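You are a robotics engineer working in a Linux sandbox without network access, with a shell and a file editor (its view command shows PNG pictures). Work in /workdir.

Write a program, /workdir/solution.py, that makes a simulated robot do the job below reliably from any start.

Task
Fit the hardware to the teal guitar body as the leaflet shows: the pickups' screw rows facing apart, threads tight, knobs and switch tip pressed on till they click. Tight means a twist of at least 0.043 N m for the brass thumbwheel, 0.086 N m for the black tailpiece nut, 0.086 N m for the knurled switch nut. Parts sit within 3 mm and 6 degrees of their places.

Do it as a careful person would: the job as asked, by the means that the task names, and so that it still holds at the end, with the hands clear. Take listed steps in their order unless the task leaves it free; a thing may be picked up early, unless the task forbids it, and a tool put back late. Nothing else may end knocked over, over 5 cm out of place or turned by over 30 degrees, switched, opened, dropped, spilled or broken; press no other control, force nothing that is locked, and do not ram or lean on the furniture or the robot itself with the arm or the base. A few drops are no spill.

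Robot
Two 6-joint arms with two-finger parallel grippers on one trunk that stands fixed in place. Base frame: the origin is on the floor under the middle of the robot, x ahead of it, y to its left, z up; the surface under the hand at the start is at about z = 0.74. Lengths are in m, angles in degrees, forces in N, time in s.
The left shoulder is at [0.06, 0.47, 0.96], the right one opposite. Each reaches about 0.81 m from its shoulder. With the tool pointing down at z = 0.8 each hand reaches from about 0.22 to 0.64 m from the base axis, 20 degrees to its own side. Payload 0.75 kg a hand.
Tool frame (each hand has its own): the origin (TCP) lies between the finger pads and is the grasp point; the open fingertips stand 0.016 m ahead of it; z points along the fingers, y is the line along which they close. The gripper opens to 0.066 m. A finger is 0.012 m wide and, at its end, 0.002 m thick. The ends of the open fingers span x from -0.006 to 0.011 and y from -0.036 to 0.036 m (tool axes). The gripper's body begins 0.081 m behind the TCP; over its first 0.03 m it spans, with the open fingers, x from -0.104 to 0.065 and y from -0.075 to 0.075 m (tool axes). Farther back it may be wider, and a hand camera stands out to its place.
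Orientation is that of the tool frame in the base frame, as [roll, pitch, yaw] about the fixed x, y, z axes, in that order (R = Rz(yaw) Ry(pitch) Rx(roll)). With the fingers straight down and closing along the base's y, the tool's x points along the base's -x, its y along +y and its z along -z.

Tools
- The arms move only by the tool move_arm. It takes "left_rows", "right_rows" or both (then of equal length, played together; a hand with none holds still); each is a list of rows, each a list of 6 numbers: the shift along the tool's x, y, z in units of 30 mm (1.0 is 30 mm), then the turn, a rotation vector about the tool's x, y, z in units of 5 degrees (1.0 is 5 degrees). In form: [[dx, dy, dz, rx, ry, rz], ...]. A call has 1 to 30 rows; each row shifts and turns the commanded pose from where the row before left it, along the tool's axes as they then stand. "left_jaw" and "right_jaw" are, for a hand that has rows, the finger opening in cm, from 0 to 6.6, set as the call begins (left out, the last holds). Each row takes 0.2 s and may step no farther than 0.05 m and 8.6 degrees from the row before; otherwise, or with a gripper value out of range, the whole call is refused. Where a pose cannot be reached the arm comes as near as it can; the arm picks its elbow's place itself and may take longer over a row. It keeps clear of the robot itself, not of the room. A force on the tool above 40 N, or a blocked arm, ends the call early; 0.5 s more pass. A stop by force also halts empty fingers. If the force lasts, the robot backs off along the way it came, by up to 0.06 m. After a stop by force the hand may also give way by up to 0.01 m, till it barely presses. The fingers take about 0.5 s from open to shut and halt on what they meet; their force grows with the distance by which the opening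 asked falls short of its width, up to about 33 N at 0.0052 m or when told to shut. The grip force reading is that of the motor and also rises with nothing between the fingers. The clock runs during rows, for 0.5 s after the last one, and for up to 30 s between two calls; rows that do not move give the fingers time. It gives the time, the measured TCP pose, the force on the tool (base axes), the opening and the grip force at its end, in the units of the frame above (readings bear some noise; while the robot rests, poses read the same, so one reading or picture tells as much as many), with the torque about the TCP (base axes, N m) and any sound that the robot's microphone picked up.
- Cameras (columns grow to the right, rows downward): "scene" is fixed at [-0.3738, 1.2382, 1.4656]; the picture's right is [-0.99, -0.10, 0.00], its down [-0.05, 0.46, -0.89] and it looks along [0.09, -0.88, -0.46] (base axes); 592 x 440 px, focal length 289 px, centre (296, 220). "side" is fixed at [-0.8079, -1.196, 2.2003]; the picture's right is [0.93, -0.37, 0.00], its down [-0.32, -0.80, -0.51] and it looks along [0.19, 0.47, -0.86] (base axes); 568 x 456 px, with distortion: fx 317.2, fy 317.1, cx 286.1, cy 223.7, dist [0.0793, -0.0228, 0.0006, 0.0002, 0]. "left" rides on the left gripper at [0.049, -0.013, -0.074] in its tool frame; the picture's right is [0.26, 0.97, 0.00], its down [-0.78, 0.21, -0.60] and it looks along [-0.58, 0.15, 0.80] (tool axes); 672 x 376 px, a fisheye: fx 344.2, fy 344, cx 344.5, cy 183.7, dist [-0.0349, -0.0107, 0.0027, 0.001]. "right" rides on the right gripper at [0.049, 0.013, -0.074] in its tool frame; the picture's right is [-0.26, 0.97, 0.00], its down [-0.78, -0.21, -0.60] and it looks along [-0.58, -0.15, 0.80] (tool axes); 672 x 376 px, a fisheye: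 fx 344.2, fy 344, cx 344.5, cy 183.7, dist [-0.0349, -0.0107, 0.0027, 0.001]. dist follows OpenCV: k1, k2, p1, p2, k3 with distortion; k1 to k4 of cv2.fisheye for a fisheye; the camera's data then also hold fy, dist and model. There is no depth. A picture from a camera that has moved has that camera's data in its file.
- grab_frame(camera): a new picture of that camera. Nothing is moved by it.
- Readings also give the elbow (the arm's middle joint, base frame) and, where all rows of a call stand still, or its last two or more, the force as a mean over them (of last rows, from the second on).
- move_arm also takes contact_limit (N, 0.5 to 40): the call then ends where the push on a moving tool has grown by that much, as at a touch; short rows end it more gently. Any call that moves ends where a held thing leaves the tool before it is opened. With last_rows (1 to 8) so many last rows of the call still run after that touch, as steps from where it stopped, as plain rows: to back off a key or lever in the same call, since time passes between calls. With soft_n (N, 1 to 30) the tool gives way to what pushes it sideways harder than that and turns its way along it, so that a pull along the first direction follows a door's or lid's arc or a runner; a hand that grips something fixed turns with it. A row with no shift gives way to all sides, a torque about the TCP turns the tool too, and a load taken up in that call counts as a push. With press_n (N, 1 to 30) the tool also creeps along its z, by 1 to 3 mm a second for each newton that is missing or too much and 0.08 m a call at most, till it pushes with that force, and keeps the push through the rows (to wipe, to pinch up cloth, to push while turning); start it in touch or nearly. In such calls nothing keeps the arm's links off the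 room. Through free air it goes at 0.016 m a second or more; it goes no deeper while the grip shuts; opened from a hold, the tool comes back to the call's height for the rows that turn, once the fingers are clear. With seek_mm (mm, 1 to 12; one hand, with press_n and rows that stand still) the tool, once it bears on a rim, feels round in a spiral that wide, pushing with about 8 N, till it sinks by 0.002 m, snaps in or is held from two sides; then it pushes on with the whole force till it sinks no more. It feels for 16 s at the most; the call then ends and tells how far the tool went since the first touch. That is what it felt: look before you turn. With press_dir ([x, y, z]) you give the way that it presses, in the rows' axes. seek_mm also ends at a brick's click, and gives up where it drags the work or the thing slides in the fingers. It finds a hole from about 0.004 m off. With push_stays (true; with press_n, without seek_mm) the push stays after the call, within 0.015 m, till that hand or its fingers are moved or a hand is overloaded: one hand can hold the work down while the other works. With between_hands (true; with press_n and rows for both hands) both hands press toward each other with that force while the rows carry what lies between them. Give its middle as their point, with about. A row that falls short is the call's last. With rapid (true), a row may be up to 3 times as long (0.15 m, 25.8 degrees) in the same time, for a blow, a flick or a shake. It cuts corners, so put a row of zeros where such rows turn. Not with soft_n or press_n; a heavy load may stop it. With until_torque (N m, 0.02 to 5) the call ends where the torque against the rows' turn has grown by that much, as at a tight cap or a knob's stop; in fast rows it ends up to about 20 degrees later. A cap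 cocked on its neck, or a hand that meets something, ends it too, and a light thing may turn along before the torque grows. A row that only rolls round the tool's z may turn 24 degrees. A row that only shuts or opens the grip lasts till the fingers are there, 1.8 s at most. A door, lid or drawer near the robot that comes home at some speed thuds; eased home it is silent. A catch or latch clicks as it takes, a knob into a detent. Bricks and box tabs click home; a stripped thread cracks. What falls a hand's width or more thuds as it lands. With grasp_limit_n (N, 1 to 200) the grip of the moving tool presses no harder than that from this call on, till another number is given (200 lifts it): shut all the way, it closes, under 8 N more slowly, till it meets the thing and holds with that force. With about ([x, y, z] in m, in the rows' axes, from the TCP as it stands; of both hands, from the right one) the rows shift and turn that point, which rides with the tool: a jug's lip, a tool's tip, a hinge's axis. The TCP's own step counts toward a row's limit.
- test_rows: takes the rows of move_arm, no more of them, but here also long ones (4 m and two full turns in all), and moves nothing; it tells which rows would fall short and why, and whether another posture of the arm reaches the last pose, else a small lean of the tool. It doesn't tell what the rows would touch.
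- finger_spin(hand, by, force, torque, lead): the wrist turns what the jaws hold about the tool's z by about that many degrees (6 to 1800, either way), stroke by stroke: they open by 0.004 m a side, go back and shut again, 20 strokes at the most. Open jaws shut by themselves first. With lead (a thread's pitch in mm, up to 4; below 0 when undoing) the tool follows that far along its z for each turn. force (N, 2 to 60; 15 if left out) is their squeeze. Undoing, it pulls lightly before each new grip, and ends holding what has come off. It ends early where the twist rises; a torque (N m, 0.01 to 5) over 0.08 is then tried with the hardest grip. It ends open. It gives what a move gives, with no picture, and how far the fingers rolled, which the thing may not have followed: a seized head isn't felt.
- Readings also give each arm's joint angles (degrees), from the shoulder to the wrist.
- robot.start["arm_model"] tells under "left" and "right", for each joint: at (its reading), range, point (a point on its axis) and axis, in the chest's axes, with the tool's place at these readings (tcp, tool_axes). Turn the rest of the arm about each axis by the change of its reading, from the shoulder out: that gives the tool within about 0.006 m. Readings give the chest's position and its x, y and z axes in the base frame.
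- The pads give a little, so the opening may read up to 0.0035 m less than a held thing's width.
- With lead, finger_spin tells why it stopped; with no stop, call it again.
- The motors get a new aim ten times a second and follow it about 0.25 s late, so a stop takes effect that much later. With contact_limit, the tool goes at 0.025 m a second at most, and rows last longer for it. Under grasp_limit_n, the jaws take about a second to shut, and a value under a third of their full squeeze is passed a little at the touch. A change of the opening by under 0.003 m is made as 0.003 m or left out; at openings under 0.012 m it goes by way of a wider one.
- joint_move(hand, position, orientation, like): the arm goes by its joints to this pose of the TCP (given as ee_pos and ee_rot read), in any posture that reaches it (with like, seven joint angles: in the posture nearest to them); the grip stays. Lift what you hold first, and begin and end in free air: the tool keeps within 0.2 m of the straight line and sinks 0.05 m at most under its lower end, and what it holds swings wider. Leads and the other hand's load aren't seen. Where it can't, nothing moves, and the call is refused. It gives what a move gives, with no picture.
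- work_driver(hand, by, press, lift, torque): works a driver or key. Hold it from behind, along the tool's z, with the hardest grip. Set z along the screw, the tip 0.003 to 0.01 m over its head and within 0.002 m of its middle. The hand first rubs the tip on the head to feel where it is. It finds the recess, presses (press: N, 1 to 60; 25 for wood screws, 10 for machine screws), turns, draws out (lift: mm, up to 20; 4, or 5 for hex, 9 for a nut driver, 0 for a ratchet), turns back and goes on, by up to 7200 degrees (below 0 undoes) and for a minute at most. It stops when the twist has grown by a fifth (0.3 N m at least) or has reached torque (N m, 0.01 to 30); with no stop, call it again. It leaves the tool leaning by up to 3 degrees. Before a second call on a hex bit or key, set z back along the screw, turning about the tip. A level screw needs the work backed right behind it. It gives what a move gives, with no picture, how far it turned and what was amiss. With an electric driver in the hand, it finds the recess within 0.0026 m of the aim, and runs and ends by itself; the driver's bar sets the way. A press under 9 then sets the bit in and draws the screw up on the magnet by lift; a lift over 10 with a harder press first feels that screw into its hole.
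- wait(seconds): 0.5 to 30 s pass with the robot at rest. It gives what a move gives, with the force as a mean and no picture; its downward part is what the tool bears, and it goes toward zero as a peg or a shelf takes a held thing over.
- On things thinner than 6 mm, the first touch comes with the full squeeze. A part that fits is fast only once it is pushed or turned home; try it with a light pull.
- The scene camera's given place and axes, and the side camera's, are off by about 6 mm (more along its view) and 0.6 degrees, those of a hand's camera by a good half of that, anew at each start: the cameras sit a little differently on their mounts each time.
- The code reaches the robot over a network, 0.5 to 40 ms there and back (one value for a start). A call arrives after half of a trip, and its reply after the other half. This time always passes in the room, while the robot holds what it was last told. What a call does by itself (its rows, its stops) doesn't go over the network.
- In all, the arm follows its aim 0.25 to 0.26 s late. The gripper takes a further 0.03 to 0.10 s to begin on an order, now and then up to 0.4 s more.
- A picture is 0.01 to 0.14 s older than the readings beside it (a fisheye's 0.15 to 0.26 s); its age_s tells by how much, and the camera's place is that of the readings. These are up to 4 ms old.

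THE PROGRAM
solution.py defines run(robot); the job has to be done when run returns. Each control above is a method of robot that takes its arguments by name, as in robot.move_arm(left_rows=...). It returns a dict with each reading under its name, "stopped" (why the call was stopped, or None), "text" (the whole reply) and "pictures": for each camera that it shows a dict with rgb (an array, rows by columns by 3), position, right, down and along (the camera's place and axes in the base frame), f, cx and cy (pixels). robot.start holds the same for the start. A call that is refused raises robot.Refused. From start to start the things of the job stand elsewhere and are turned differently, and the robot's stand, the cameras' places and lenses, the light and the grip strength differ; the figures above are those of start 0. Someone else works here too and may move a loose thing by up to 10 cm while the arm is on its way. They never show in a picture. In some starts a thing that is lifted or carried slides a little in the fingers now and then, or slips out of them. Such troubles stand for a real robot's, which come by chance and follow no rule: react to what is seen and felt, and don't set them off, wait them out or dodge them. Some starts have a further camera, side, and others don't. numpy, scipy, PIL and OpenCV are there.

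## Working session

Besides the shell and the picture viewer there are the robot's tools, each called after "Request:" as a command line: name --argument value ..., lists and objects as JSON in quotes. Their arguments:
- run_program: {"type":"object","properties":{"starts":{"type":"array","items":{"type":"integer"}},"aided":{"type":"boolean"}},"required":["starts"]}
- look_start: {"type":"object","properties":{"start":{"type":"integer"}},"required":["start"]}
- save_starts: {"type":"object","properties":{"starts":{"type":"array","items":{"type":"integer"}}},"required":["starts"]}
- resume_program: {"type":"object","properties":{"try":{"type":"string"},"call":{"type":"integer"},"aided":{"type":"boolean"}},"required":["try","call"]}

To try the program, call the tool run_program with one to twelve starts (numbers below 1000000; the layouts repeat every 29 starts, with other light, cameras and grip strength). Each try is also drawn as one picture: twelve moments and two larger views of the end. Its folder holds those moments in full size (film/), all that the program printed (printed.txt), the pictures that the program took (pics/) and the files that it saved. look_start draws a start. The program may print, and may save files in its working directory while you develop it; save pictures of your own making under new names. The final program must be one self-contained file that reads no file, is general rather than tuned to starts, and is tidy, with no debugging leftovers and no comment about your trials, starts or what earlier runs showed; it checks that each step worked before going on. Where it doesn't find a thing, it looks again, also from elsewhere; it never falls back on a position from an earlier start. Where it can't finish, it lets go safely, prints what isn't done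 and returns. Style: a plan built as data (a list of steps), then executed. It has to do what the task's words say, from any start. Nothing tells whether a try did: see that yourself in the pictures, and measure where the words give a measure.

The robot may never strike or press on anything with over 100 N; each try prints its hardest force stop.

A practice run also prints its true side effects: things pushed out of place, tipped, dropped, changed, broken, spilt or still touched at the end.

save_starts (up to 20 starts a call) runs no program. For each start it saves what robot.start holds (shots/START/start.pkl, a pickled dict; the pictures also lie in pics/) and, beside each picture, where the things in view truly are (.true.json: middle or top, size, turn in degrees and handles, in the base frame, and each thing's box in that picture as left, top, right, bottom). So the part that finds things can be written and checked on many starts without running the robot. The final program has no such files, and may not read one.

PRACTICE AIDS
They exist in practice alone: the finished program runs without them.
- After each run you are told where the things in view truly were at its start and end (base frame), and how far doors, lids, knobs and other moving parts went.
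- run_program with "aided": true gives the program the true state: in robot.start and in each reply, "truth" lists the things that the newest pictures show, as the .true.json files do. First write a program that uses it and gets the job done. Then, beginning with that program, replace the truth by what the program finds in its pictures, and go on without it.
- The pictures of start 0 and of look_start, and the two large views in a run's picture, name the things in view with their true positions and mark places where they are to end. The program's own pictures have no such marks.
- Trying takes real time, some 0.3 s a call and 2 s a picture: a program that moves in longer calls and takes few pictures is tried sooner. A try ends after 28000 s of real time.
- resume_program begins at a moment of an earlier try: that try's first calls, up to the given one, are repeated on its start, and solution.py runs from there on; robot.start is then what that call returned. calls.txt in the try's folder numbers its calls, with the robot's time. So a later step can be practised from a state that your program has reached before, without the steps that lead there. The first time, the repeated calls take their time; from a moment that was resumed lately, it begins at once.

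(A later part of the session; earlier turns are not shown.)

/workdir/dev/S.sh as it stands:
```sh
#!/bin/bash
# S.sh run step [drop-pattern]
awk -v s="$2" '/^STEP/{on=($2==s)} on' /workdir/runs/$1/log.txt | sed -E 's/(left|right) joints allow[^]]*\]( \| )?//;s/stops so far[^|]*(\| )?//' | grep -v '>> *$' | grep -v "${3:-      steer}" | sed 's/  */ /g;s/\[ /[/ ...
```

```bash
cd /workdir && grep -E '^#(18[0-9]|19[0-8]|21[0-9]|22[0-7]) ' runs/027_start88/trace.txt | sed 's/  */ /g;s/\[ /[/g;s/ \]/]/g' | cut -c1-330
```

```text
#180 r 21 27.6 {} from [39.45 56.67 36.58 4.3 81.67 156.] to [39.45 59.8 36.59 4.3 81.52 -0.2] q [39.49 60.59 36.54 4.21 82.04 0.45] felt [39.64 60.4 36.02 4.22 82.15 0.45] new [39.47 60.04 36.31 4.28 81.94 0.27] xyz [507.46 -80.98 816.37] F [-20. -18. 1.]
#181 r 2 None {} from [39.47 60.04 36.31 4.28 81.94 0.27] to [39.05 60.95 33.97 4.28 83.38 -0.05] q [39.42 60.98 35.25 4.16 82.86 0.06] felt [39.21 60.78 34.7 4.14 83.08 0.03] new [39.23 60.57 34.55 4.24 83.08 -0.08] xyz [509.06 -80.67 819.08] F [-25. -19. 0.]
#182 r 2 None {} from [39.23 60.57 34.55 4.24 83.08 -0.08] to [39.06 60.17 35.75 4.25 82.29 -0.31] q [39.21 61.13 35.01 4.16 82.95 -0.14] felt [39.04 60.6 34.91 4.14 82.71 -0.16] new [39.06 60.23 35.01 4.22 82.72 -0.29] xyz [510.75 -82.06 818.98] F [0. 1. 3.]
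#183 r 3 None {} from [39.06 60.23 35.01 4.22 82.72 -0.29] to [39.41 60.36 37.29 4.23 80.29 -0.12] q [39.3 61.03 37.66 4.17 80.1 -0.16] felt [39.44 59.91 37.58 4.18 79.85 -0.18] new [39.41 60.29 37.55 4.22 80.14 -0.13] xyz [509.58 -82.03 806.01] F [8. 6. 2.]
#184 r 8 None {'until_torque': 0.3} from [39.41 60.29 37.55 4.22 80.14 -0.13] to [39.41 60.29 37.55 4.22 80.14 -156.] q [39.7 60.95 37.92 4.38 80.1 -154.94] felt [39.59 61.61 38.53 4.46 79.9 -154.99] new [39.52 60.49 38.16 4.31 80.06 -155.12] xyz [505.46 -79.07 805.44] F [12. 11. 8.]
#185 r 2 None {} from [39.52 60.49 38.16 4.31 80.06 -155.12] to [39. 62.54 32.69 4.28 83.5 -155.38] q [38.9 62.74 33.27 4.33 83.17 -156.08] felt [38.66 62.59 32.78 4.32 83.36 -156.09] new [38.96 62.34 32.67 4.29 83.38 -155.9] xyz [514.09 -82.65 811.52] F [-24. -18. 1.]
#186 r 2 None {} from [38.96 62.34 32.67 4.29 83.38 -155.9] to [39.37 61.45 34.12 4.29 82.78 -155.52] q [38.98 62.81 33.13 4.35 83.28 -156.09] felt [39.11 62.2 32.84 4.35 83.34 -156.08] new [39.16 61.56 33.03 4.3 83.16 -155.91] xyz [513.59 -82.15 811.52] F [-8. -8. 1.]
#187 r 2 None {} from [39.16 61.56 33.03 4.3 83.16 -155.91] to [39.38 60.89 33.96 4.3 82.89 -155.71] q [39.19 62.71 33.51 4.35 83.2 -155.88] felt [39.23 61.35 33.45 4.33 83.03 -155.88] new [39.37 60.96 33.52 4.31 83. -155.72] xyz [511.22 -80.99 810.1] F [12. 10. 2.]
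#190 r 43 0 {'until_torque': 0.10749999999999998} from [39.37 60.96 33.52 4.31 83. -155.72] to [39.37 60.96 33.52 4.31 83. 156.] q [39.4 62. 35.2 4.3 81.9 149.2] felt [39.37 60.37 34.91 4.26 81.66 149.21] new [39.37 60.37 34.91 4.26 81.66 149.21] xyz [510.01 -80.35 808.69] F [5. 5. -0.]
#191 r 16 26.6 {'until_torque': 0.3} from [39.37 60.37 34.91 4.26 81.66 149.21] to [39.37 60.37 34.91 4.26 81.66 -156.] q [39.38 62.09 35.08 4.04 82.31 -155.61] felt [39.36 60.89 34.39 4.04 82.56 -155.64] new [39.37 60.45 34.65 4.18 82.25 -155.79] xyz [509.52 -81.46 808.8] F [-18. -14. -2.]
#193 r 43 0 {'until_torque': 0.10749999999999998} from [39.37 60.45 34.65 4.18 82.25 -155.79] to [39.37 60.45 34.65 4.18 82.25 156.] q [39.08 62.13 34.92 4. 82.24 -122.09] felt [39.08 61.09 34.57 4.05 82.35 -122.13] new [39.08 61.09 34.57 4.05 82.35 -122.13] xyz [512.34 -83.44 809.02] F [-6. -4. 0.]
#194 r 4 26.6 {'until_torque': 0.3} from [39.08 61.09 34.57 4.05 82.35 -122.13] to [39.08 61.09 34.57 4.05 82.35 -156.] q [39.09 62.13 34.33 3.92 82.96 -155.78] felt [39.12 61.26 34.01 3.99 82.77 -155.8] new [39.09 61.12 34.21 4.03 82.75 -155.96] xyz [512.37 -83.65 812.13] F [-4. -4. 1.]
#195 r 2 None {} from [39.09 61.12 34.21 4.03 82.75 -155.96] to [39.53 60.86 35.36 4.03 81.83 -155.58] q [39.4 62.1 35.3 3.9 81.7 -156.] felt [39.46 60.75 35.26 3.98 81.49 -155.99] new [39.55 60.84 35.32 4.01 81.71 -155.82] xyz [510.4 -80.91 807.64] F [12. 10. 2.]
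#197 r 43 0 {'until_torque': 0.10749999999999998} from [39.55 60.84 35.32 4.01 81.71 -155.82] to [39.55 60.84 35.32 4.01 81.71 156.] q [38.92 61.82 35.79 3.5 80.7 -123.11] felt [38.87 60.32 35.76 3.6 80.49 -123.11] new [38.87 60.32 35.76 3.6 80.49 -123.11] xyz [516.22 -84.13 807.56] F [14. 12. 1.]
#210 r 8 None {'until_torque': 0.3} from [39.41 60.47 35.93 4.46 83.55 -0.5] to [39.41 60.47 35.93 4.46 83.55 -156.] q [39.39 61.6 36.36 4.41 83.64 -155.19] felt [39.33 60.38 36.06 4.48 83.4 -155.2] new [39.4 60.46 36. 4.47 83.49 -155.37] xyz [502.06 -86.1 805.66] F [1. 1. 1.]
#211 r 2 None {} from [39.4 60.46 36. 4.47 83.49 -155.37] to [39.16 61.13 34.67 4.46 84.16 -155.55] q [39.38 61.62 35.93 4.43 83.74 -155.79] felt [39.29 61.06 35.31 4.52 83.97 -155.8] new [39.21 61.12 35.2 4.48 83.96 -155.61] xyz [503.14 -85.17 807.67] F [-22. -18. -0.]
#213 r 20 0 {'until_torque': 0.10749999999999998} from [39.21 61.12 35.2 4.48 83.96 -155.61] to [39.21 61.12 35.2 4.48 83.96 156.] q [39.31 61.88 35.29 4.33 83.92 -151.99] felt [39.41 60.29 35.1 4.32 83.74 -152.03] new [39.41 60.29 35.1 4.32 83.74 -152.03] xyz [504.63 -84.94 808.38] F [7. 7. 1.]
#214 r 3 26.6 {} from [39.41 60.29 35.1 4.32 83.74 -152.03] to [39.41 60.29 35.1 4.32 83.74 -152.03] q [39.3 61.9 35.2 4.5 84.2 -152.4] felt [39.3 60.65 34.77 4.56 84.44 -152.42] new [39.4 60.35 34.94 4.42 84.15 -152.22] xyz [503.84 -84.98 808.42] F [-10. -8. -0.]
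#215 r 4 None {} from [39.4 60.35 34.94 4.42 84.15 -152.22] to [39.4 58.22 32.41 4.42 86.99 -152.22] q [39.4 61.2 33.7 4.3 86.7 -152.2] felt [39.31 57.87 32.74 4.27 86.94 -152.17] new [39.39 58.1 32.8 4.38 86.93 -152.22] xyz [502.95 -85.4 823.26] F [-3. -2. -7.]
#216 r 21 27.6 {} from [39.39 58.1 32.8 4.38 86.93 -152.22] to [39.39 57.16 35.86 4.34 84.39 0.2] q [39.4 60.1 36.13 4.46 84.08 -0.48] felt [39.27 56.76 35.83 4.53 83.86 -0.44] new [39.37 57.02 35.93 4.4 84.15 -0.29] xyz [504.28 -83.93 821.91] F [24. 21. -2.]
#217 r 4 None {} from [39.37 57.02 35.93 4.4 84.15 -0.29] to [39.15 57.06 39.5 4.45 80.57 -0.8] q [39.3 60. 39. 4.5 81. -0.3] felt [39.22 57.2 38.86 4.55 80.77 -0.32] new [39.16 57.08 38.98 4.48 80.77 -0.48] xyz [503.9 -85.42 807.92] F [22. 18. -2.]
#218 r 8 None {'until_torque': 0.3} from [39.16 57.08 38.98 4.48 80.77 -0.48] to [39.16 57.08 38.98 4.48 80.77 -156.] q [39.12 60. 39.56 4.52 80.61 -155.62] felt [38.97 57.24 39.44 4.59 80.39 -155.58] new [39.14 57.11 39.21 4.51 80.64 -155.8] xyz [504.37 -87.01 805.49] F [22. 18. -2.]
#220 r 20 0 {'until_torque': 0.10749999999999998} from [39.14 57.11 39.21 4.51 80.64 -155.8] to [39.14 57.11 39.21 4.51 80.64 156.] q [39.28 59.81 40.01 4.63 80.53 -119.48] felt [39.29 59.5 40.41 4.66 80.19 -119.56] new [39.29 59.5 40.41 4.66 80.19 -119.56] xyz [502.19 -86.65 804.88] F [14. 12. 5.]
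#221 r 4 26.6 {'until_torque': 0.3} from [39.29 59.5 40.41 4.66 80.19 -119.56] to [39.29 59.5 40.41 4.66 80.19 -156.] q [39.3 59.84 39.89 4.71 80.32 -156.16] felt [39.37 57.98 39.72 4.75 80.13 -156.18] new [39.3 59.18 39.86 4.69 80.17 -156.02] xyz [502.67 -85.44 804.96] F [11. 9. -0.]
#223 r 20 0 {'until_torque': 0.10749999999999998} from [39.3 59.18 39.86 4.69 80.17 -156.02] to [39.3 59.18 39.86 4.69 80.17 156.] q [39.22 59.81 40.08 4.6 79.88 -155.2] felt [39.24 58.12 39.87 4.66 79.69 -155.19] new [39.24 58.12 39.87 4.66 79.69 -155.19] xyz [504.03 -85.49 804.49] F [8. 6. 0.]
#224 r 3 26.6 {'until_torque': 0.3} from [39.24 58.12 39.87 4.66 79.69 -155.19] to [39.24 58.12 39.87 4.66 79.69 -156.] q [39.22 59.86 39.98 4.54 80.12 -155.89] felt [39.4 58.34 39.67 4.52 80.14 -155.9] new [39.26 58.15 39.77 4.62 79.98 -156.03] xyz [503.55 -86.01 804.48] F [2. 1. -0.]
#225 r 2 None {} from [39.26 58.15 39.77 4.62 79.98 -156.03] to [39.36 58.65 38.59 4.6 80.65 -155.87] q [39.31 59.86 39.83 4.5 80.35 -155.98] felt [39.24 58.44 39.01 4.54 80.59 -156.] new [39.35 58.61 39. 4.58 80.58 -155.88] xyz [503.18 -85.72 805.11] F [-17. -14. -3.]
#227 r 20 0 {'until_torque': 0.10749999999999998} from [39.35 58.61 39. 4.58 80.58 -155.88] to [39.35 58.61 39. 4.58 80.58 156.] q [38.88 60. 39.31 4.21 80.02 -153.65] felt [39.12 58.27 39.01 4.27 80.24 -153.65] new [39.12 58.27 39.01 4.27 80.24 -153.65] xyz [509.07 -88.02 806.52] F [4. 1. -2.]
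```

```bash
cd /workdir && for r in runs/024_start* runs/025_start* runs/027_start*; do grep -E '^STEP|stroke .* T|strokes|TROUBLE.*(thread|around|turn)' $r/log.txt | sed 's/  */ /g;s/\[ /[/g;s/ \]/]/g' | awk -v r=$r '/^STEP/{s=$2;next} {print r,s,$0}' ; done | grep -v 'strokes' | awk '$2==18 || $2==8 || $2==9' | cut -c6-120 | head -150
```

```text
024_start29 18  stroke 2251 T [0.01 0.63 0.88] -0.06 t1822 #1043 gap 16.5 ff 33 F [20. 14. 5.] 
024_start29 18  stroke 2252 T [-0.28 0.03 -0.01] -0.05 t1830 #1048 gap 17.7 ff 33 F [-2. -0. 0.] 
024_start29 18  stroke 2253 T [-0.36 0.01 0.28] 0.03 t1834 #1051 gap 17.4 ff 33 F [20. 14. 4.] 
024_start32 8 TROUBLE the fingers did not get around the tailpiece nut t965 #558 gap 26.1 ff 0 F [4. -3. 2.] 
024_start32 8  stroke 1101 T [-1.71 0.17 0.68] 0.12 t1139 #677 gap 16.9 ff 28 F [-6. 4. -2.] 
024_start32 8  stroke 1123 T [-2.02 -0.56 0.39] 0.05 t1149 #684 gap 16.5 ff 28 F [-9. 7. 1.] 
024_start32 8  stroke 1147 T [0.32 0.56 0.89] 0.1 t1159 #692 gap 16.5 ff 28 F [-5. 4. -2.] 
024_start32 18 TROUBLE the fingers did not get around the switch nut t2455 #1710 gap 26.9 ff 0 F [8. 6. 5.] 
024_start34 8  stroke 2170 T [0.86 0.32 -1.56] 0.11 t1019 #529 gap 16.4 ff 33 F [9. -7. 4.] 
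024_start34 8  stroke 2182 T [1.08 0.61 0.43] 0.12 t1025 #534 gap 16.4 ff 33 F [9. -6. 2.] 
024_start34 8  stroke 2185 T [1.47 1. 0.03] 0.18 t1030 #537 gap 16.4 ff 33 F [-6. 5. 0.] 
024_start34 9  stroke 2259 T [-0.68 -0.27 0.09] 0.12 t1276 #668 gap 16.4 ff 34 F [0. 0. 1.] 
024_start34 9  stroke 2271 T [-1.18 -0.59 0.08] 0.14 t1280 #671 gap 16.4 ff 32 F [-1. 0. 1.] 
024_start34 9  stroke 2285 T [-1.59 -0.89 0.08] 0.12 t1285 #674 gap 16.4 ff 33 F [-0. -0. 1.] 
024_start34 18  stroke 2222 T [-0.28 -0.95 -0.19] -0.13 t2182 #1279 gap 16.7 ff 33 F [-5. -4. -0.] 
024_start34 18  stroke 2224 T [0.83 -0.15 0.89] -0.12 t2189 #1284 gap 16.5 ff 33 F [-23. -16. -4.] 
024_start34 18  stroke 2226 T [-0.77 -0.25 0.38] -0.22 t2196 #1289 gap 16.7 ff 33 F [-4. -5. 0.] 
024_start36 8 TROUBLE the fingers did not get around the tailpiece nut t1180 #671 gap 26.2 ff 0 F [4. 8. 1.] 
024_start43 8 TROUBLE the fingers did not get around the tailpiece nut t868 #476 gap 27.5 ff 0 F [6. -2. 9.] 
024_start43 8  stroke 2292 T [-1.33 1.03 -0.51] 0.11 t1147 #642 gap 16.7 ff 26 F [3. -2. 2.] 
024_start43 8  stroke 2298 T [-1.18 -0.65 1.01] 0.04 t1153 #646 gap 16.7 ff 26 F [2. -2. 0.] 
024_start43 8  stroke 2304 T [-0.79 -0.15 1.] 0.1 t1157 #649 gap 16.7 ff 26 F [-0. -0. 0.] 
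024_start43 9  stroke 2149 T [-0.36 1.16 -0.15] 0.07 t1418 #806 gap 16.7 ff 25 F [-1. 1. -1.] 
024_start43 9  stroke 2164 T [-3.34 -1.23 0.03] 0.12 t1423 #809 gap 16.3 ff 26 F [-4. 4. -1.] 
024_start43 9  stroke 2237 T [-5.06 3.92 -0.38] -0.07 t1435 #817 gap 14.3 ff 26 F [-6. 4. 1.] 
024_start43 9  stroke 2303 T [-10.42 6.16 -1.37] 0.02 t1446 #823 gap 0.0 ff 19 F [-8. 7. 4.] 
024_start43 9  stroke 57 T [-1.3 -0.53 1.23] 0.05 t1469 #838 gap 16.7 ff 26 F [-3. 3. -1.] 
024_start43 9  stroke 66 T [0.58 1.53 1.57] 0.07 t1478 #845 gap 16.7 ff 26 F [-2. 2. -0.] 
024_start43 9  stroke 75 T [0.28 1.24 1.37] 0.03 t1483 #849 gap 16.7 ff 26 F [-1. 1. -0.] 
024_start43 18  stroke 2207 T [-0.4 -0.15 0.08] -0.07 t2082 #1239 gap 16.7 ff 26 F [5. 4. 0.] 
024_start43 18  stroke 2210 T [-1. -0.06 -1.23] -0.14 t2086 #1242 gap 17.7 ff 26 F [-2. -1. 0.] 
024_start43 18  stroke 2212 T [-0.71 0.26 -1.92] 0.03 t2091 #1245 gap 17.3 ff 26 F [5. 4. -1.] 
024_start47 8  stroke 2374 T [-0.19 0.7 0.81] 0.13 t1310 #779 gap 16.3 ff 33 F [-6. 6. -2.] 
024_start47 8  stroke 2396 T [0.94 1.12 0.58] 0.18 t1316 #782 gap 16.3 ff 33 F [-6. 4. 0.] 
024_start47 8  stroke 2402 T [1.63 1.73 0.36] 0.12 t1320 #785 gap 16.5 ff 33 F [-9. 7. -1.] 
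024_start48 8 TROUBLE the fingers did not get around the tailpiece nut t994 #593 gap 25.6 ff 0 F [17. -15. 8.] 
024_start48 8  stroke 1972 T [-0.63 0.86 2.1] 0.11 t1243 #767 gap 16.4 ff 33 F [-4. 4. 0.] 
024_start48 8  stroke 1973 T [0.05 -0.33 2.82] 0.08 t1252 #775 gap 16.8 ff 33 F [-14. 11. -3.] 
024_start48 8  stroke 1974 T [0.1 -0.02 1.63] 0.09 t1262 #783 gap 16.8 ff 33 F [17. -16. 4.] 
024_start48 9 TROUBLE the fingers did not get around the tailpiece nut t1393 #879 gap 25.6 ff 0 F [-11. 8. 1.] 
024_start48 9 TROUBLE the fingers did not get around the tailpiece nut t1482 #939 gap 25.6 ff 0 F [-12. 11. 3.] 
024_start48 9 TROUBLE the fingers did not get around the tailpiece nut t1552 #987 gap 25.6 ff 0 F [11. -4. 7.] 
024_start55 8 TROUBLE the fingers did not get around the tailpiece nut t863 #487 gap 25.8 ff 0 F [-14. 7. 1.] 
024_start55 18 TROUBLE the fingers did not get around the switch nut t2524 #1774 gap 26.3 ff 0 F [-13. -11. 2.] 
024_start55 18 TROUBLE the fingers did not get around the switch nut t2553 #1796 gap 26.9 ff 0 F [-20. -17. 0.] 
024_start55 18 TROUBLE the fingers did not get around the switch nut t2621 #1850 gap 26.9 ff 0 F [5. 5. 2.] 
024_start55 18 TROUBLE the fingers did not get around the switch nut t2757 #1939 gap 26.9 ff 0 F [-10. -8. -0.] 
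025_start58 8  stroke 2171 T [0.57 2.09 -0.96] 0.11 t370 #193 gap 16.3 ff 33 F [-6. 6. -0.] 
025_start58 8  stroke 2195 T [0.06 1.78 0.35] 0.14 t377 #197 gap 16.3 ff 33 F [-6. 5. -1.] 
025_start58 8  stroke 2198 T [-0.03 1.48 -0.14] 0.12 t382 #200 gap 17.0 ff 33 F [-5. 5. -0.] 
025_start58 9  stroke 2183 T [-0.01 -0.58 -0.14] 0.11 t562 #283 gap 16.3 ff 33 F [3. -4. 0.] 
025_start58 9  stroke 2205 T [-0.31 -0.59 -0.23] 0.14 t568 #286 gap 16.3 ff 33 F [2. -3. -0.] 
025_start58 9  stroke 2226 T [-0.3 -0.79 -0.43] 0.1 t573 #289 gap 16.3 ff 33 F [3. -4. -0.] 
025_start58 18  stroke 2184 T [-0.75 0.06 -2.69] -0.1 t749 #384 gap 16.6 ff 33 F [13. 8. 2.] 
025_start58 18  stroke 2184 T [1.14 -0.68 -0.93] 0.05 t758 #389 gap 16.6 ff 33 F [20. 14. 4.] 
025_start58 18  stroke 2185 T [2.04 -0.66 1.5] -0.09 t763 #392 gap 16.6 ff 33 F [7. 4. -1.] 
025_start61 8  stroke 2166 T [0.29 0.06 0.94] 0.16 t366 #194 gap 16.3 ff 33 F [-8. 6. 0.] 
025_start61 8  stroke 2168 T [0.1 0.86 1.15] 0.11 t371 #197 gap 16.9 ff 33 F [-9. 8. 0.] 
025_start61 8  stroke 2171 T [0.09 0.85 1.05] 0.06 t376 #200 gap 16.9 ff 34 F [-8. 5. -1.] 
025_start61 9  stroke 2586 T [0.9 0.32 -0.17] 0.07 t611 #311 gap 16.3 ff 33 F [3. -2. 1.] 
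025_start61 9  stroke 2603 T [0.81 0.42 -0.37] 0.08 t616 #314 gap 16.3 ff 33 F [3. -2. -0.] 
025_start61 9  stroke 2619 T [0.72 0.43 -0.67] 0.11 t622 #317 gap 16.3 ff 33 F [2. -2. 0.] 
025_start61 18  stroke 1943 T [-0.5 -0.98 -1.18] -0.04 t785 #404 gap 16.6 ff 33 F [18. 13. 4.] 
025_start61 18  stroke 2208 T [-1.61 1.71 -0.38] -0.07 t802 #408 gap 16.6 ff 32 F [17. 12. 3.] 
025_start61 18  stroke 2208 T [2.57 0.21 1.7] -0.02 t810 #412 gap 16.8 ff 33 F [22. 15. 3.] 
025_start61 18  stroke 2209 T [2.07 0.01 0.61] -0.04 t815 #415 gap 16.8 ff 33 F [17. 12. 2.] 
025_start65 8  stroke 2166 T [0.94 -0.47 -1.95] 0.09 t375 #192 gap 16.4 ff 33 F [7. -4. 1.] 
025_start65 8  stroke 2179 T [0.43 -0.71 -2.25] 0.06 t381 #195 gap 16.4 ff 33 F [10. -6. 3.] 
025_start65 8  stroke 2193 T [0.02 -0.7 -2.18] 0.11 t386 #198 gap 16.4 ff 33 F [7. -5. 2.] 
025_start65 9  stroke 2174 T [0.78 0.07 -0.97] 0.09 t566 #285 gap 16.4 ff 33 F [-6. 5. -3.] 
025_start65 9  stroke 2181 T [0.68 -0.01 -1.09] 0.12 t571 #288 gap 16.4 ff 33 F [6. -4. 2.] 
025_start65 9  stroke 2188 T [0.15 0.24 -1.11] 0.11 t576 #291 gap 16.4 ff 33 F [-6. 5. -1.] 
025_start65 18  stroke 1760 T [0.58 -2.98 0.07] -0.1 t888 #500 gap 16.8 ff 33 F [-1. -2. -0.] 
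025_start65 18  stroke 1786 T [0.08 -3.35 -0.41] -0.1 t894 #503 gap 16.8 ff 33 F [0. -1. 0.] 
025_start65 18  stroke 1819 T [3.54 -2.24 1.25] -0.09 t902 #507 gap 16.4 ff 32 F [10. 8. 1.] 
025_start65 18  stroke 1849 T [1.28 -3.04 0.35] -0.06 t910 #511 gap 16.8 ff 33 F [-1. -0. 0.] 
025_start65 18  stroke 1849 T [3.65 3.28 5.66] 0.01 t919 #517 gap 1.8 ff 33 F [14. 10. 2.] 
025_start65 18 TROUBLE the switch nut is not on its thread t919 #517 gap 1.8 ff 33 F [14. 10. 2.] 
025_start65 18  stroke 37 T [2.2 0.44 1.21] -0.14 t950 #538 gap 16.4 ff 33 F [13. 9. 1.] 
025_start65 18  stroke 76 T [1.63 -0.36 0.51] 0.03 t955 #541 gap 16.8 ff 33 F [9. 6. 1.] 
025_start65 18  stroke 117 T [0.04 -0.76 -0.31] 0.06 t961 #544 gap 16.4 ff 33 F [12. 9. 2.] 
025_start65 18 TROUBLE the switch nut is not on its thread t964 #546 gap 5.9 ff 33 F [-18. -12. 1.] 
025_start65 18 TROUBLE the switch nut is not on its thread t992 #565 gap 6.3 ff 33 F [3. 3. 8.] 
025_start65 18  stroke 36 T [-0.01 -0.82 -2.19] -0.02 t1022 #586 gap 16.8 ff 33 F [2. 0. 5.] 
025_start65 18 TROUBLE the switch nut is not on its thread t1027 #589 gap 6.3 ff 33 F [7. 7. 3.] 
025_start65 18  stroke 43 T [0.96 1.03 -1.44] -0.16 t1065 #617 gap 17.8 ff 33 F [0. 1. -0.] 
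025_start65 18  stroke 82 T [0.68 1.29 -0.45] -0.05 t1072 #622 gap 17.5 ff 33 F [10. 8. 1.] 
025_start65 18 TROUBLE the switch nut is not on its thread t1096 #634 gap 5.9 ff 32 F [14. 8. 6.] 
025_start65 18 TROUBLE the switch nut is not on its thread t1123 #654 gap 6.3 ff 33 F [9. 5. 10.] 
025_start65 18 TROUBLE the switch nut is not on its thread t1152 #676 gap 6.3 ff 33 F [-15. -10. 4.] 
025_start65 18  stroke 43 T [0.89 1.35 -0.78] -0.11 t1182 #697 gap 17.5 ff 33 F [9. 8. 1.] 
025_start65 18  stroke 117 T [0.29 1.12 -1.21] -0.0 t1195 #704 gap 17.1 ff 33 F [6. 5. 1.] 
025_start65 18  stroke 158 T [-0.49 0.43 -1.5] -0.16 t1203 #709 gap 17.5 ff 32 F [6. 5. 1.] 
025_start65 18 TROUBLE the switch nut is not on its thread t1208 #711 gap 6.3 ff 33 F [12. 6. 5.] 
025_start65 18  stroke 1 T [-0.41 0.67 -0.99] -0.09 t1240 #736 gap 17.1 ff 33 F [13. 9. 2.] 
025_start65 18  stroke 2 T [-0.72 1.31 -1.67] -0.08 t1245 #739 gap 17.1 ff 33 F [14. 10. 2.] 
025_start65 18  stroke 4 T [-1.1 0.37 -0.91] -0.02 t1249 #742 gap 17.1 ff 33 F [9. 7. 2.] 
025_start69 8  stroke 2160 T [2.08 -0.84 1.57] 0.07 t405 #213 gap 16.3 ff 33 F [-9. 6. -0.] 
025_start69 8  stroke 2176 T [-1.13 -0.63 0.31] 0.15 t411 #217 gap 16.3 ff 32 F [10. -5. 3.] 
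025_start69 8  stroke 2193 T [-0.78 -0.24 0.6] 0.11 t418 #220 gap 16.3 ff 33 F [-11. 8. -0.] 
025_start69 9  stroke 2193 T [0.19 -0.55 -0.25] 0.06 t619 #319 gap 16.3 ff 33 F [-3. 2. -0.] 
025_start69 9  stroke 2202 T [-0.43 0.07 -0.29] 0.11 t624 #322 gap 17.0 ff 33 F [-4. 4. 1.] 
025_start69 9  stroke 2204 T [-0.76 0.43 -0.21] 0.09 t629 #325 gap 16.6 ff 33 F [-4. 3. -1.] 
025_start69 18 TROUBLE the fingers did not get around the switch nut t871 #481 gap 26.9 ff 0 F [-6. -5. 1.] 
025_start69 18 TROUBLE the switch nut is not on its thread t1016 #559 gap 11.5 ff 33 F [9. 3. 8.] 
025_start69 18  stroke 69 T [1.21 0.21 0.69] -0.25 t1058 #590 gap 16.6 ff 33 F [6. 4. 2.] 
025_start69 18  stroke 108 T [0.32 -0.81 -0.64] 0.05 t1064 #593 gap 16.8 ff 33 F [18. 13. 4.] 
025_start69 18 TROUBLE the switch nut is not on its thread t1068 #595 gap 6.2 ff 33 F [10. 7. 6.] 
025_start69 18 TROUBLE the switch nut is not on its thread t1099 #616 gap 6.2 ff 32 F [1. 1. 5.] 
025_start69 18  stroke 9 T [-0.49 1.79 -0.39] -0.18 t1131 #640 gap 17.7 ff 33 F [4. 3. 2.] 
025_start69 18  stroke 14 T [-1.46 0.83 1.1] -0.05 t1136 #644 gap 17.5 ff 33 F [-16. -11. -1.] 
025_start69 18  stroke 55 T [-0.05 -0.62 0.65] -0.06 t1143 #648 gap 16.8 ff 34 F [3. 2. 2.] 
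025_start69 18  stroke 101 T [-1.06 -0.34 0.21] 0.05 t1154 #655 gap 16.8 ff 33 F [1. -0. 2.] 
025_start69 18  stroke 104 T [-0.98 0.47 0.18] 0.03 t1158 #658 gap 17.0 ff 33 F [15. 11. 3.] 
025_start69 18 TROUBLE the switch nut is not on its thread t1172 #663 gap 6.4 ff 33 F [-5. -5. 4.] 
025_start69 18  stroke 43 T [0.31 1.57 5.09] -0.12 t1216 #692 gap 6.0 ff 33 F [10. 6. 6.] 
025_start69 18 TROUBLE the switch nut is not on its thread t1216 #692 gap 6.0 ff 33 F [10. 6. 6.] 
025_start69 18  stroke 3 T [-1.13 1.72 -1.34] -0.05 t1247 #716 gap 17.0 ff 34 F [-7. -4. -5.] 
025_start69 18  stroke 6 T [-1.22 1.62 -1.18] 0.01 t1252 #719 gap 17.0 ff 33 F [1. -0. 2.] 
025_start69 18  stroke 9 T [-1.57 1.34 -1.14] -0.03 t1258 #723 gap 17.0 ff 33 F [-18. -13. -4.] 
025_start77 8 TROUBLE the fingers did not get around the tailpiece nut t255 #150 gap 26.1 ff 0 F [7. -7. -2.] 
025_start77 8  stroke 1981 T [-0.46 -0.25 1.58] 0.07 t499 #302 gap 16.4 ff 26 F [7. -6. 2.] 
025_start77 8  stroke 1998 T [0.16 -0.36 2.57] 0.05 t505 #305 gap 16.4 ff 26 F [9. -7. 3.] 
025_start77 8  stroke 2016 T [-0.74 -0.54 1.09] 0.01 t511 #308 gap 16.4 ff 26 F [0. -0. 2.] 
025_start77 9  stroke 2135 T [0.18 -1.03 -0.15] 0.08 t712 #401 gap 16.4 ff 27 F [6. -5. 1.] 
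025_start77 9  stroke 2152 T [0.38 -1.03 -0.16] 0.16 t718 #404 gap 16.4 ff 26 F [-9. 9. -0.] 
025_start77 9  stroke 2171 T [0.17 -1.1 -0.25] 0.11 t723 #407 gap 16.4 ff 26 F [-8. 7. 1.] 
025_start77 18  stroke 2134 T [-2.1 -2.44 0.53] -0.1 t1139 #651 gap 16.8 ff 26 F [-6. -2. 1.] 
025_start77 18  stroke 2148 T [-0.11 -2.57 -0.53] -0.15 t1147 #656 gap 16.8 ff 26 F [-10. -6. -3.] 
025_start77 18  stroke 2166 T [-0.39 -1.5 -0.05] -0.04 t1152 #659 gap 16.8 ff 26 F [-7. -4. 0.] 
025_start84 8 TROUBLE the tailpiece nut is not on its thread t557 #276 gap 0.0 ff 20 F [-6. 4. -0.] 
025_start84 8  stroke 258 T [2.4 3.77 0.96] 0.05 t585 #291 gap 15.7 ff 26 F [-6. 3. -4.] 
025_start84 8 TROUBLE the tailpiece nut is not on its thread t600 #299 gap 0.0 ff 20 F [-6. 3. -1.] 
025_start84 8 TROUBLE the tailpiece nut is not on its thread t642 #324 gap 0.0 ff 20 F [-6. 3. -1.] 
025_start84 8 TROUBLE the tailpiece nut is not on its thread t683 #349 gap 0.0 ff 20 F [-7. 4. -1.] 
025_start84 8 TROUBLE the tailpiece nut is not on its thread t724 #373 gap 0.0 ff 20 F [-6. 3. -1.] 
025_start84 8  stroke 0 T [0.75 -7.29 3.27] 0.0 t746 #386 gap 0.0 ff 20 F [-0. -3. 2.] 
025_start84 8 TROUBLE the tailpiece nut is not on its thread t764 #396 gap 0.0 ff 20 F [-6. 3. -0.] 
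025_start84 8  stroke 11 T [-1. 1.71 -0.53] 0.11 t787 #410 gap 16.8 ff 26 F [-3. 1. 0.] 
025_start84 8 TROUBLE the tailpiece nut is not on its thread t804 #419 gap 0.0 ff 20 F [-5. 4. -1.] 
025_start84 8 TROUBLE the tailpiece nut is not on its thread t844 #443 gap 0.0 ff 20 F [-5. 3. 0.] 
025_start84 8 TROUBLE the tailpiece nut is not on its thread t888 #469 gap 0.0 ff 20 F [-6. 3. -1.] 
025_start84 8  stroke 16 T [-0.35 -0.98 0.67] 0.11 t912 #485 gap 16.2 ff 26 F [-2. 1. 1.] 
025_start84 8 TROUBLE the tailpiece nut is not on its thread t930 #494 gap 0.0 ff 18 F [-6. 3. -1.] 
025_start84 9 TROUBLE the tailpiece nut is not on its thread t962 #513 gap 0.0 ff 20 F [-6. 3. -1.] 
025_start84 9 TROUBLE the tailpiece nut is not on its thread t1225 #645 gap 0.0 ff 21 F [-2. 1. -0.] 
025_start84 9  stroke 0 T [-11.16 7.39 -1.86] 0.04 t1265 #669 gap 0.0 ff 21 F [-6. 5. 4.] 
025_start84 9 TROUBLE the tailpiece nut is not on its thread t1265 #669 gap 0.0 ff 21 F [-6. 5. 4.] 
025_start84 9 TROUBLE the tailpiece nut is not on its thread t1306 #694 gap 0.0 ff 20 F [-3. 2. 2.] 
025_start84 9  stroke 32 T [0.85 2.07 -0.07] 0.08 t1344 #719 gap 16.8 ff 27 F [2. -1. -0.] 
```

```bash
cd /workdir && dev/S.sh 027_start88 19; dev/S.sh 027_start113 19; dev/S.sh 027_start113 18 | head -60
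```

```text
STEP 19 switch tip t707
 leg right relay cost 13.7 lean 7 t707 #411 gap 65.7 ff 0 F [-18. -15. -1.] 
 inspect p63 switch tip [-1.3 -1.4 -0. 0. -0. 0.3] 60/54
 at [0.68 0.1 0.21 -0.45 0.63 0.27] t722 #417 gap 27.9 ff 0 F [-5. -2. -2.] 
 shut [-0.04 0.3 -0.2 -0.44 0.53 0.27] t724 #418 gap 10.9 ff 26 F [-3. -2. 0.] 
 body [-0.04 0.94 0.96 -0.11 0. 0.08] 64 64
 in hand p64 switch tip [-0.1 0.2 -0. 0. 1. -0.1] 44/40
 put [0.59 0.78 0.71 -0.62 0.15 -0.14] t733 #424 gap 10.5 ff 26 F [12. 12. 9.] 
 leg right last cost 10.4 lean 42 t736 #426 gap 18.3 ff 0 F [14. 13. -5.] 
 body [-0.6 -1.8 -0.3 -0.19 0.09 0.07] 95 100
 inspect p65 switch tip [-0.5 -0.9 0.6 0.1 -0. -0.6] 44/46
 at [0.37 0.11 0.44 -0.04 -0.3 -0.2] t750 #434 gap 27.9 ff 0 F [1. -0. 4.] 
 shut [0.06 -0.13 0.67 -0.11 -0.48 -0.29] t752 #435 gap 10.5 ff 26 F [-3. -1. 5.] 
 #436 >> right hand out of reach, approached as far as the arm can: row 27 (row 27: the arm would meet the robot's body; short by 0.011 m and 0.0 degrees)
 body [-1.5 2.17 1.34 0.01 0.04 -0.16] 176 179
 in hand p66 switch tip [0.2 0.1 0.1 0.1 2. 0.2] 34/35
 #438 >> right hand out of reach, approached as far as the arm can: row 2 (row 2: the arm would meet the robot's body; short by 0.006 m and 0.0 degrees)
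 #439 >> right hand out of reach, approached as far as the arm can: row 3 (row 3: the arm would meet the robot's body; short by 0.003 m and 0.0 degrees)
 put [2.96 -45.99 0.71 -2.6 -0.77 -0.15] t760 #439 gap 10.5 ff 26 F [-6. -12. 11.] 
 leg right last cost 0.0 lean 0 t762 #441 gap 18.3 ff 0 F [6. 10. -5.] 
 body [1.75 -0.88 -0.56 -0.13 0.02 0.05] 191 194
 inspect p67 switch tip [0.9 -1.6 0.2 -0. -0. 0.] 34/34
 at [-0.35 0.17 0.58 -0.08 -0.92 0.25] t772 #446 gap 27.9 ff 0 F [3. 4. 4.] 
 shut [-0.15 -0.06 0.77 -0.09 -0.92 0.34] t774 #447 gap 10.5 ff 26 F [2. 2. 7.] 
 in hand p68 switch tip [-0.2 -0.2 -0.6 -0. 0.2 -0.] 23/26
 body [0.34 -0.01 -0.22 -0.09 0.01 0.] 96 98
 host [0.64 -0.27 0.93 -0.02 -0.08 -0.07] 71 56
 in hand p69 switch tip [-0.2 -0.1 -0.4 -0. 0.2 -0.] 25/27
 over [-0.09 -0.24 9.4 -0.5 0.02 -0.22] t783 #456 gap 10.5 ff 26 F [8. 6. 2.] 
 in [-0.12 -0.09 3.21 0.11 -0.05 -0.19] t784 #457 gap 10.5 ff 26 F [9. 7. 8.] 
 down [-0.05 -0.01 3.11 0.11 -0.05 -0.19] t787 #460 gap 10.5 ff 26 F [-6. -6. 7.] 
 press 9 [-2.02 -2.34 -12.77] t796 #468 gap 0.0 ff 21 F [6. 4. 15.] 

TROUBLE the switch tip did not click t799 #470 gap 0.0 ff 20 F [3. 2. -6.] 
 body [0.54 0.31 -0.92 -0.01 0.02 -0.01] 72 72
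 host [0.14 -0.21 -0.95 -0.01 0.02 -0.06] 39 29
 body [-0. 0. 0. 0. 0. 0.] 0 0
 host [-0.57 0.07 -0.02 0. -0. 0.09] 42 35
 relocated p71 switch tip [4.1 -1.6 0.5 1.2 3.6 0.] 3/74
 body [0.72 0.48 -0.15 -0.04 0.02 0.11] 107 107
 spot switch tip 0.80LB 0.41B 0.07LB 0.06 0.04B 0.04LB
 body [-0.14 -1.03 -0.36 -0.02 -0. 0.11] 58 58
 body [-0.58 0.92 0.41 -0.12 -0.02 -0.29] 117 117
 body [0. -0.22 -0.05 0. 0. 0.07] 23 23
 body [0.11 0.43 0.34 -0.07 -0.05 0.03] 85 85
 identify switch tip 1 0.95 [426.18 -144. 787.] -117.23109316646182 [73, 74, 75, 76]
 leg right last cost 10.5 lean 42 t829 #488 gap 65.4 ff 0 F [-15. -12. 0.] 
 body [0. -0.11 -0.02 -0. 0. -0.02] 6 6
 inspect p77 switch tip [-0.9 -0.9 0.2 0.1 0. -1.2] 47/46
 at [0.44 0.26 0.26 0.43 0.19 -0.88] t846 #494 gap 27.6 ff 0 F [-4. -4. -3.] 
 shut [-0.04 0.6 0.27 0.4 0.19 -0.81] t848 #495 gap 10.5 ff 26 F [1. 3. 0.] 
 #497 >> right hand out of reach, approached as far as the arm can: row 9 (row 9: the arm would meet the robot's body; short by 0.008 m and 0.0 degrees)
 body [-2.14 0.31 0.46 0.04 0.05 0.05] 177 180
 in hand p78 switch tip [-0.6 -0.1 -0.1 0.1 1.7 0.4] 28/34
 #499 >> right hand out of reach, approached as far as the arm can: row 1 (row 1: the arm would meet the robot's body; short by 0.004 m and 1.0 degrees)
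 #500 >> right hand out of reach, approached as far as the arm can: row 1 (row 1: the arm would meet the robot's body; short by 0.003 m and 0.0 degrees)
 put [-0.89 -44.92 1.9 -2.12 0.47 -0.12] t859 #500 gap 10.5 ff 26 F [-2. -9. 8.] 
 leg right last cost 0.0 lean 0 t861 #502 gap 18.6 ff 0 F [5. 12. -5.] 
 body [1.61 -0.32 -0.36 -0.1 0.05 -0.05] 193 196
 inspect p79 switch tip [0.5 -0.3 0.1 -0. 0. 0.] 34/34
 at [-0.22 0.59 0.5 -0.22 -0.74 0.13] t870 #506 gap 27.9 ff 0 F [4. 3. 3.] 
 shut [-0.34 1.29 1.44 -0.42 -0.74 0.23] t872 #507 gap 10.5 ff 26 F [4. 5. 9.] 
 in hand p80 switch tip [-0.1 -0.3 -0.7 -0. 0.3 -0.] 23/26
 body [0.39 -0.33 -0.17 -0.09 0.03 0.04] 98 100
 host [0.7 -0.59 0.83 -0.03 -0.06 -0.04] 63 49
 in hand p81 switch tip [-0.2 -0.2 -0.7 -0. 0.3 -0.] 25/27
 over [-0.41 -0.63 8.59 -0.55 0.02 -0.17] t882 #517 gap 10.5 ff 26 F [-16. -13. 0.] 
 in [0.42 0.91 4.03 -0.55 -0.07 -0.15] t885 #520 gap 10.5 ff 26 F [12. 9. 3.] 
 down [0.26 1.02 2.43 -0.25 -0.16 -0.1] t887 #523 gap 10.5 ff 26 F [11. 8. 6.] 
 #532 >> heard: snap
 press 9 [-0.33 -1.22 -3.56] t898 #532 gap 0.0 ff 20 F [4. 4. 19.] 
 body [1.05 0.32 -0.9 -0.02 0.01 0.03] 71 71
 host [0.98 0.1 -0.7 0. 0. -0.] 38 29
 released p82 switch tip [0. -0. -0.6 0.1 0.1 0.] 30/30
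 truth []
== saved 19 call 536
END fails [] t905
STEP 19 switch tip t407
 leg right last cost 12.5 lean 42 t407 #228 gap 65.8 ff 0 F [19. 19. -1.] 
 inspect p49 switch tip [-1.2 -1.2 -0.2 0.1 0. -0.6] 41/46
 at [-0.24 0.29 0.01 0.41 0.25 0.27] t419 #234 gap 27.6 ff 0 F [-9. -4. 2.] 
 shut [-0.38 1.31 -0.55 0.34 0.05 0.41] t421 #235 gap 10.5 ff 33 F [-5. -4. 4.] 
 #237 >> right hand out of reach, approached as far as the arm can: row 8 (row 8: the arm would meet the robot's body; short by 0.003 m and 0.0 degrees)
 body [-2.53 -1.6 -1.98 0.13 -0.08 0.54] 81 82
 in hand p50 switch tip [0.1 0.2 0.3 0.1 2.8 0.3] 31/35
 #239 >> right hand out of reach, approached as far as the arm can: row 1 (row 1: the arm would meet the robot's body; short by 0.006 m and 0.0 degrees)
 #240 >> right hand out of reach, approached as far as the arm can: row 2 (row 2: the arm would meet the robot's body; short by 0.003 m and 0.0 degrees)
 put [0.06 -49.83 -1.22 -2.88 0.91 0.09] t431 #240 gap 10.1 ff 33 F [1. -0. 4.] 
 leg right last cost 2.4 lean 12 t433 #242 gap 18.2 ff 0 F [4. 10. -7.] 
 body [1.22 2.88 1.64 -0.21 0.11 -0.86] 112 116
 inspect p51 switch tip [0.2 -0.5 0.4 0.1 -0. -0.] 36/36
 at [0.81 0.08 0.13 -0.2 -0.21 0.09] t442 #246 gap 28.0 ff 0 F [-5. -12. 2.] 
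 shut [-0.26 1.01 0.28 -0.03 -0.51 -0.03] t444 #247 gap 10.5 ff 33 F [-2. -6. 3.] 
 in hand p52 switch tip [0.7 -0.5 -0.7 -0. 0.2 0.] 27/31
 body [0.27 -0.89 0.52 -0.11 0.01 0.45] 113 116
 host [0.82 -1.07 1.59 -0.05 -0.09 0.35] 59 56
 in hand p53 switch tip [1.3 -0.3 -0.3 -0.2 7. -0.] 28/32
 over [0.25 0.36 9.62 0.77 -0.16 0.1] t450 #253 gap 10.5 ff 33 F [-8. -8. -2.] 
 in [-0.14 1.2 2.9 1.86 -0.24 0.33] t452 #255 gap 10.5 ff 32 F [9. 9. 3.] 
 down [-0.09 1.3 2.47 1.96 -0.15 0.37] t455 #258 gap 10.5 ff 33 F [2. 3. 6.] 
 press 9 [-2.14 -1.62 -12.58] t467 #267 gap 0.0 ff 23 F [-0. -0. 16.] 

TROUBLE the switch tip did not click t470 #269 gap 0.0 ff 23 F [2. 2. -7.] 
 body [0.89 -0.16 -1.33 -0.01 -0.05 -0.02] 70 70
 host [0.73 -0.3 -1.64 -0.03 -0.03 -0.03] 36 32
 body [0. 0.34 -0. -0. 0. 0.04] 5 5
 host [1.68 1.34 0.18 0.01 -0.02 0.05] 13 33
 relocated p55 switch tip [0. 0. 0. 0. 0. -0.] 0/75
 body [-1.55 -0.58 1.03 -0.04 0.06 0.21] 105 105
 spot switch tip 0.77LB 0.32B 0.18LB 0.11B 0.08L 0.08LB
 body [-0.49 0.58 0.31 -0.02 0.01 -0.13] 63 63
 body [1.16 0.22 -0.42 -0.06 -0.02 0.16] 127 127
 body [-1.29 0.12 0.29 -0.01 -0.02 -0.31] 63 63
 body [0.68 0.55 0.01 -0.06 0.02 0.18] 108 108
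 identify switch tip 1 0.90 [465.41 -36.54 787.] -36.94915794844886 [57, 58, 59, 60]
 leg right relay cost 24.8 lean 28 t501 #287 gap 66.1 ff 0 F [-2. -2. -7.] 
 body [0.52 -1.01 -0.48 -0.01 -0.02 -0.01] 61 61
 inspect p61 switch tip [-0.1 -0.1 0.6 0.1 0. -0.5] 52/49
 at [-0.93 -0.43 0.07 0. 0.25 0.06] t515 #292 gap 28.0 ff 0 F [-10. -9. 1.] 
 shut [-1.78 0.03 -0.24 -0.14 0.25 0.16] t516 #293 gap 10.1 ff 33 F [-9. -8. 1.] 
 in hand p62 switch tip [-0.3 0.2 -0.2 0. -2. 0.1] 42/40
 put [-0.34 0.59 0.02 0.62 0.38 0.05] t524 #297 gap 10.1 ff 33 F [2. 2. 4.] 
 leg right last cost 12.5 lean 42 t527 #299 gap 18.2 ff 0 F [25. 7. -7.] 
 inspect p63 switch tip [0.2 -1.6 -0.1 0.1 -0. -0.7] 46/46
 at [-0.57 -0.55 0.19 0.62 0.26 0.07] t541 #308 gap 27.6 ff 0 F [11. 3. -4.] 
 shut [-0.05 -0.06 -0.14 0.55 0.36 0.] t542 #309 gap 10.1 ff 33 F [8. 2. 0.] 
 #311 >> right hand out of reach, approached as far as the arm can: row 23 (row 23: the arm would meet the robot's body; short by 0.003 m and 0.0 degrees)
 body [-2.04 -0.88 -1.17 0.08 -0.03 0.2] 80 80
 in hand p64 switch tip [-0.3 0.4 0.5 0.1 2.6 0.1] 33/35
 #313 >> right hand out of reach, approached as far as the arm can: row 1 (row 1: the arm would meet the robot's body; short by 0.005 m and 0.0 degrees)
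 #314 >> right hand out of reach, approached as far as the arm can: row 2 (row 2: the arm would meet the robot's body; short by 0.003 m and 0.0 degrees)
 put [-0.69 -49.95 -0.86 -2.89 0.39 0.1] t556 #314 gap 10.1 ff 32 F [1. 1. 4.] 
 leg right last cost 2.4 lean 12 t558 #316 gap 18.2 ff 0 F [3. 11. -7.] 
 body [0.96 1.29 1.51 -0.11 0.06 -0.29] 132 132
 inspect p65 switch tip [0.4 -1.1 0.3 0.1 0. 0.] 36/36
 at [0.02 -0.16 0.11 -0.1 -0.22 0.12] t572 #325 gap 28.0 ff 0 F [5. 7. 1.] 
 shut [0.54 -0.38 0.5 -0.03 -0.12 0.02] t573 #326 gap 10.1 ff 33 F [4. 6. 1.] 
 in hand p66 switch tip [-0.2 -0.3 -0.2 -0. 0. 0.] 11/30
 body [0.69 -0.25 -0.29 -0.11 0.02 0.13] 114 118
 host [1.16 -0.59 0.97 -0.03 -0.09 0.01] 69 62
 in hand p67 switch tip [-0.4 -0.2 -0.6 -0. 0.2 -0.] 26/29
 over [-0.15 -0.26 9.75 0.08 0.03 0.02] t579 #331 gap 10.1 ff 33 F [14. 14. -2.] 
 in [0.38 0.51 3.27 1.37 0.04 0.13] t581 #333 gap 10.1 ff 33 F [15. 15. 4.] 
 down [0.35 1.43 2.91 1.77 0.04 0.17] t584 #336 gap 10.1 ff 33 F [7. 4. 8.] 
 #345 >> heard: snap
 press 9 [-0.54 -2.12 -3.34] t594 #345 gap 0.0 ff 24 F [10. 10. 24.] 
 body [1.31 0.21 -1.53 -0.01 -0.07 -0.02] 68 68
 host [1.26 0.15 -1.52 -0. -0.07 -0.03] 40 31
 released p68 switch tip [-0.2 -0.1 -0.7 -0. -0. -0.] 29/31
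 truth []
== saved 19 call 349
END fails [] t602
STEP 18 switch nut t223
 leg right last cost 2.9 lean 12 t223 #138 gap 66.1 ff 0 F [14. 14. -4.] 
 inspect p43 switch nut [0.4 1.9 -0.5 0. 0.1 0.] 71/55
 at [-0.65 -0.18 -0.05 0.04 -0.03 0.04] t230 #142 gap 35.0 ff 0 F [-7. -3. 6.] 
 shut [-1.6 1.33 0.24 -0.39 -0.31 0.43] t232 #143 gap 16.8 ff 33 F [-3. -0. 6.] 
 in hand p44 switch nut [-0.1 -0.2 -0.8 0. -0.1 -0.] 51/53
 body [-0.29 -0.25 -0.16 -0.06 -0.02 0.2] 81 82
 in hand p45 switch nut [0.2 -0. -1.2 0. -0.1 -0.] 62/53
 over [-0.04 0.01 11.64 -0.34 -0.26 0.1] t244 #152 gap 16.8 ff 33 F [-13. -11. -1.] 
 in [0.07 0.06 6.97 0.07 -0.25 0.09] t245 #153 gap 16.8 ff 33 F [7. 6. 3.] 
 down [-0.06 -0.16 5.84 0.16 -0.24 0.11] t246 #154 gap 16.8 ff 33 F [11. 10. 8.] 
 turned [-0.32 -0.28 5.83 0.49 -0.23 -20.33] t248 #156 gap 16.8 ff 32 F [-15. -18. -8.] 
 pulled [0.14 0.44 5.92 0.58 -0.26 -20.13] t249 #157 gap 16.8 ff 33 F [21. 21. -17.] 
 strokes -156 156 lean 4 rise 2.5 leeway 2.4
 stroke 333 [0.29 -0.14 -0.49] -0.0 t264 #165 gap 16.4 ff 33 F [8. 10. 7.] 
 stroke 644 [0.28 0.71 0.19] 0.01 t273 #168 gap 16.4 ff 33 F [-7. -8. -1.] 
 stroke 954 [-0.99 -0.84 -1.4] 0.06 t284 #171 gap 16.4 ff 33 F [17. 18. 1.] 
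 stroke 1265 [-1.48 -1.05 -0.42] 0.0 t292 #173 gap 16.4 ff 33 F [-1. 0. -1.] 
 stroke 1575 [-1.12 0.29 1.43] 0.05 t301 #175 gap 16.4 ff 33 F [-9. -7. 0.] 
 #177 >> stopped in row 11 (right hand): the held thing left the tool
 stroke 1575 [3.78 -2.84 5.] -0.05 t310 #178 gap 0.0 ff 26 F [11. 11. 3.] 
 strokes -156 156 lean 4 rise 0 leeway 2.4
 #186 >> stopped in row 30 (right hand): the held thing left the tool
 stroke 1575 [-5.72 0.98 -0.94] -0.02 t334 #187 gap 0.0 ff 26 F [10. 10. 1.] 

TROUBLE the switch nut is not on its thread t334 #187 gap 0.0 ff 26 F [10. 10. 1.] 
 body [-0.74 3.98 0.49 -0.05 -0.02 0.99] 55 55
 body [-0.53 0.17 -0.3 -0.05 -0.01 0.03] 116 118
 relocated p47 switch nut [-1.5 2. 1.9 13.5 11.7 0.6] 97/115
 strokes -51 60 lean 6 rise 2.5 leeway 2.4
 stroke 110 [1.04 -1.29 -2.27] 0.07 t352 #198 gap 16.8 ff 33 F [-1. -2. 4.] 
 stroke 219 [0.65 -0.91 -3.22] 0.09 t358 #200 gap 17.8 ff 33 F [5. 5. 4.] 
 stroke 219 [4.17 -2.16 2.19] 0.09 t370 #203 gap 5.9 ff 33 F [15. 13. 9.] 
 strokes -51 60 lean 6 rise 0 leeway 2.4
 stroke 329 [-0.14 -1.29 0.12] 0.03 t384 #213 gap 16.4 ff 33 F [4. 4. -1.] 
 #215 >> stopped in row 9 (right hand): the torque grew by the amount asked
 stroke 388 T [-2.27 -2.12 -1.02] -0.18 t391 #216 gap 16.8 ff 33 F [-7. -6. -0.] 
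 #220 >> stopped in row 8 (right hand): the torque grew by the amount asked
 stroke 411 T [-0.14 0.19 0.68] -0.16 t398 #221 gap 16.8 ff 34 F [-4. -4. -1.] 
 #223 >> stopped in row 7 (right hand): the torque grew by the amount asked
 stroke 439 T [-0.31 -0.32 0.68] 0.02 t402 #224 gap 16.8 ff 33 F [-3. -3. 0.] 
 body [1.82 0.27 -0.51 -0.06 -0.05 0.3] 53 53
 released p48 switch nut [0.1 -1.4 2.5 0.5 -0.1 0.] 65/55
 truth [([148.0, 95.0, 5.0], [2, 9], 138.0, 0)]
== saved 18 call 228
```

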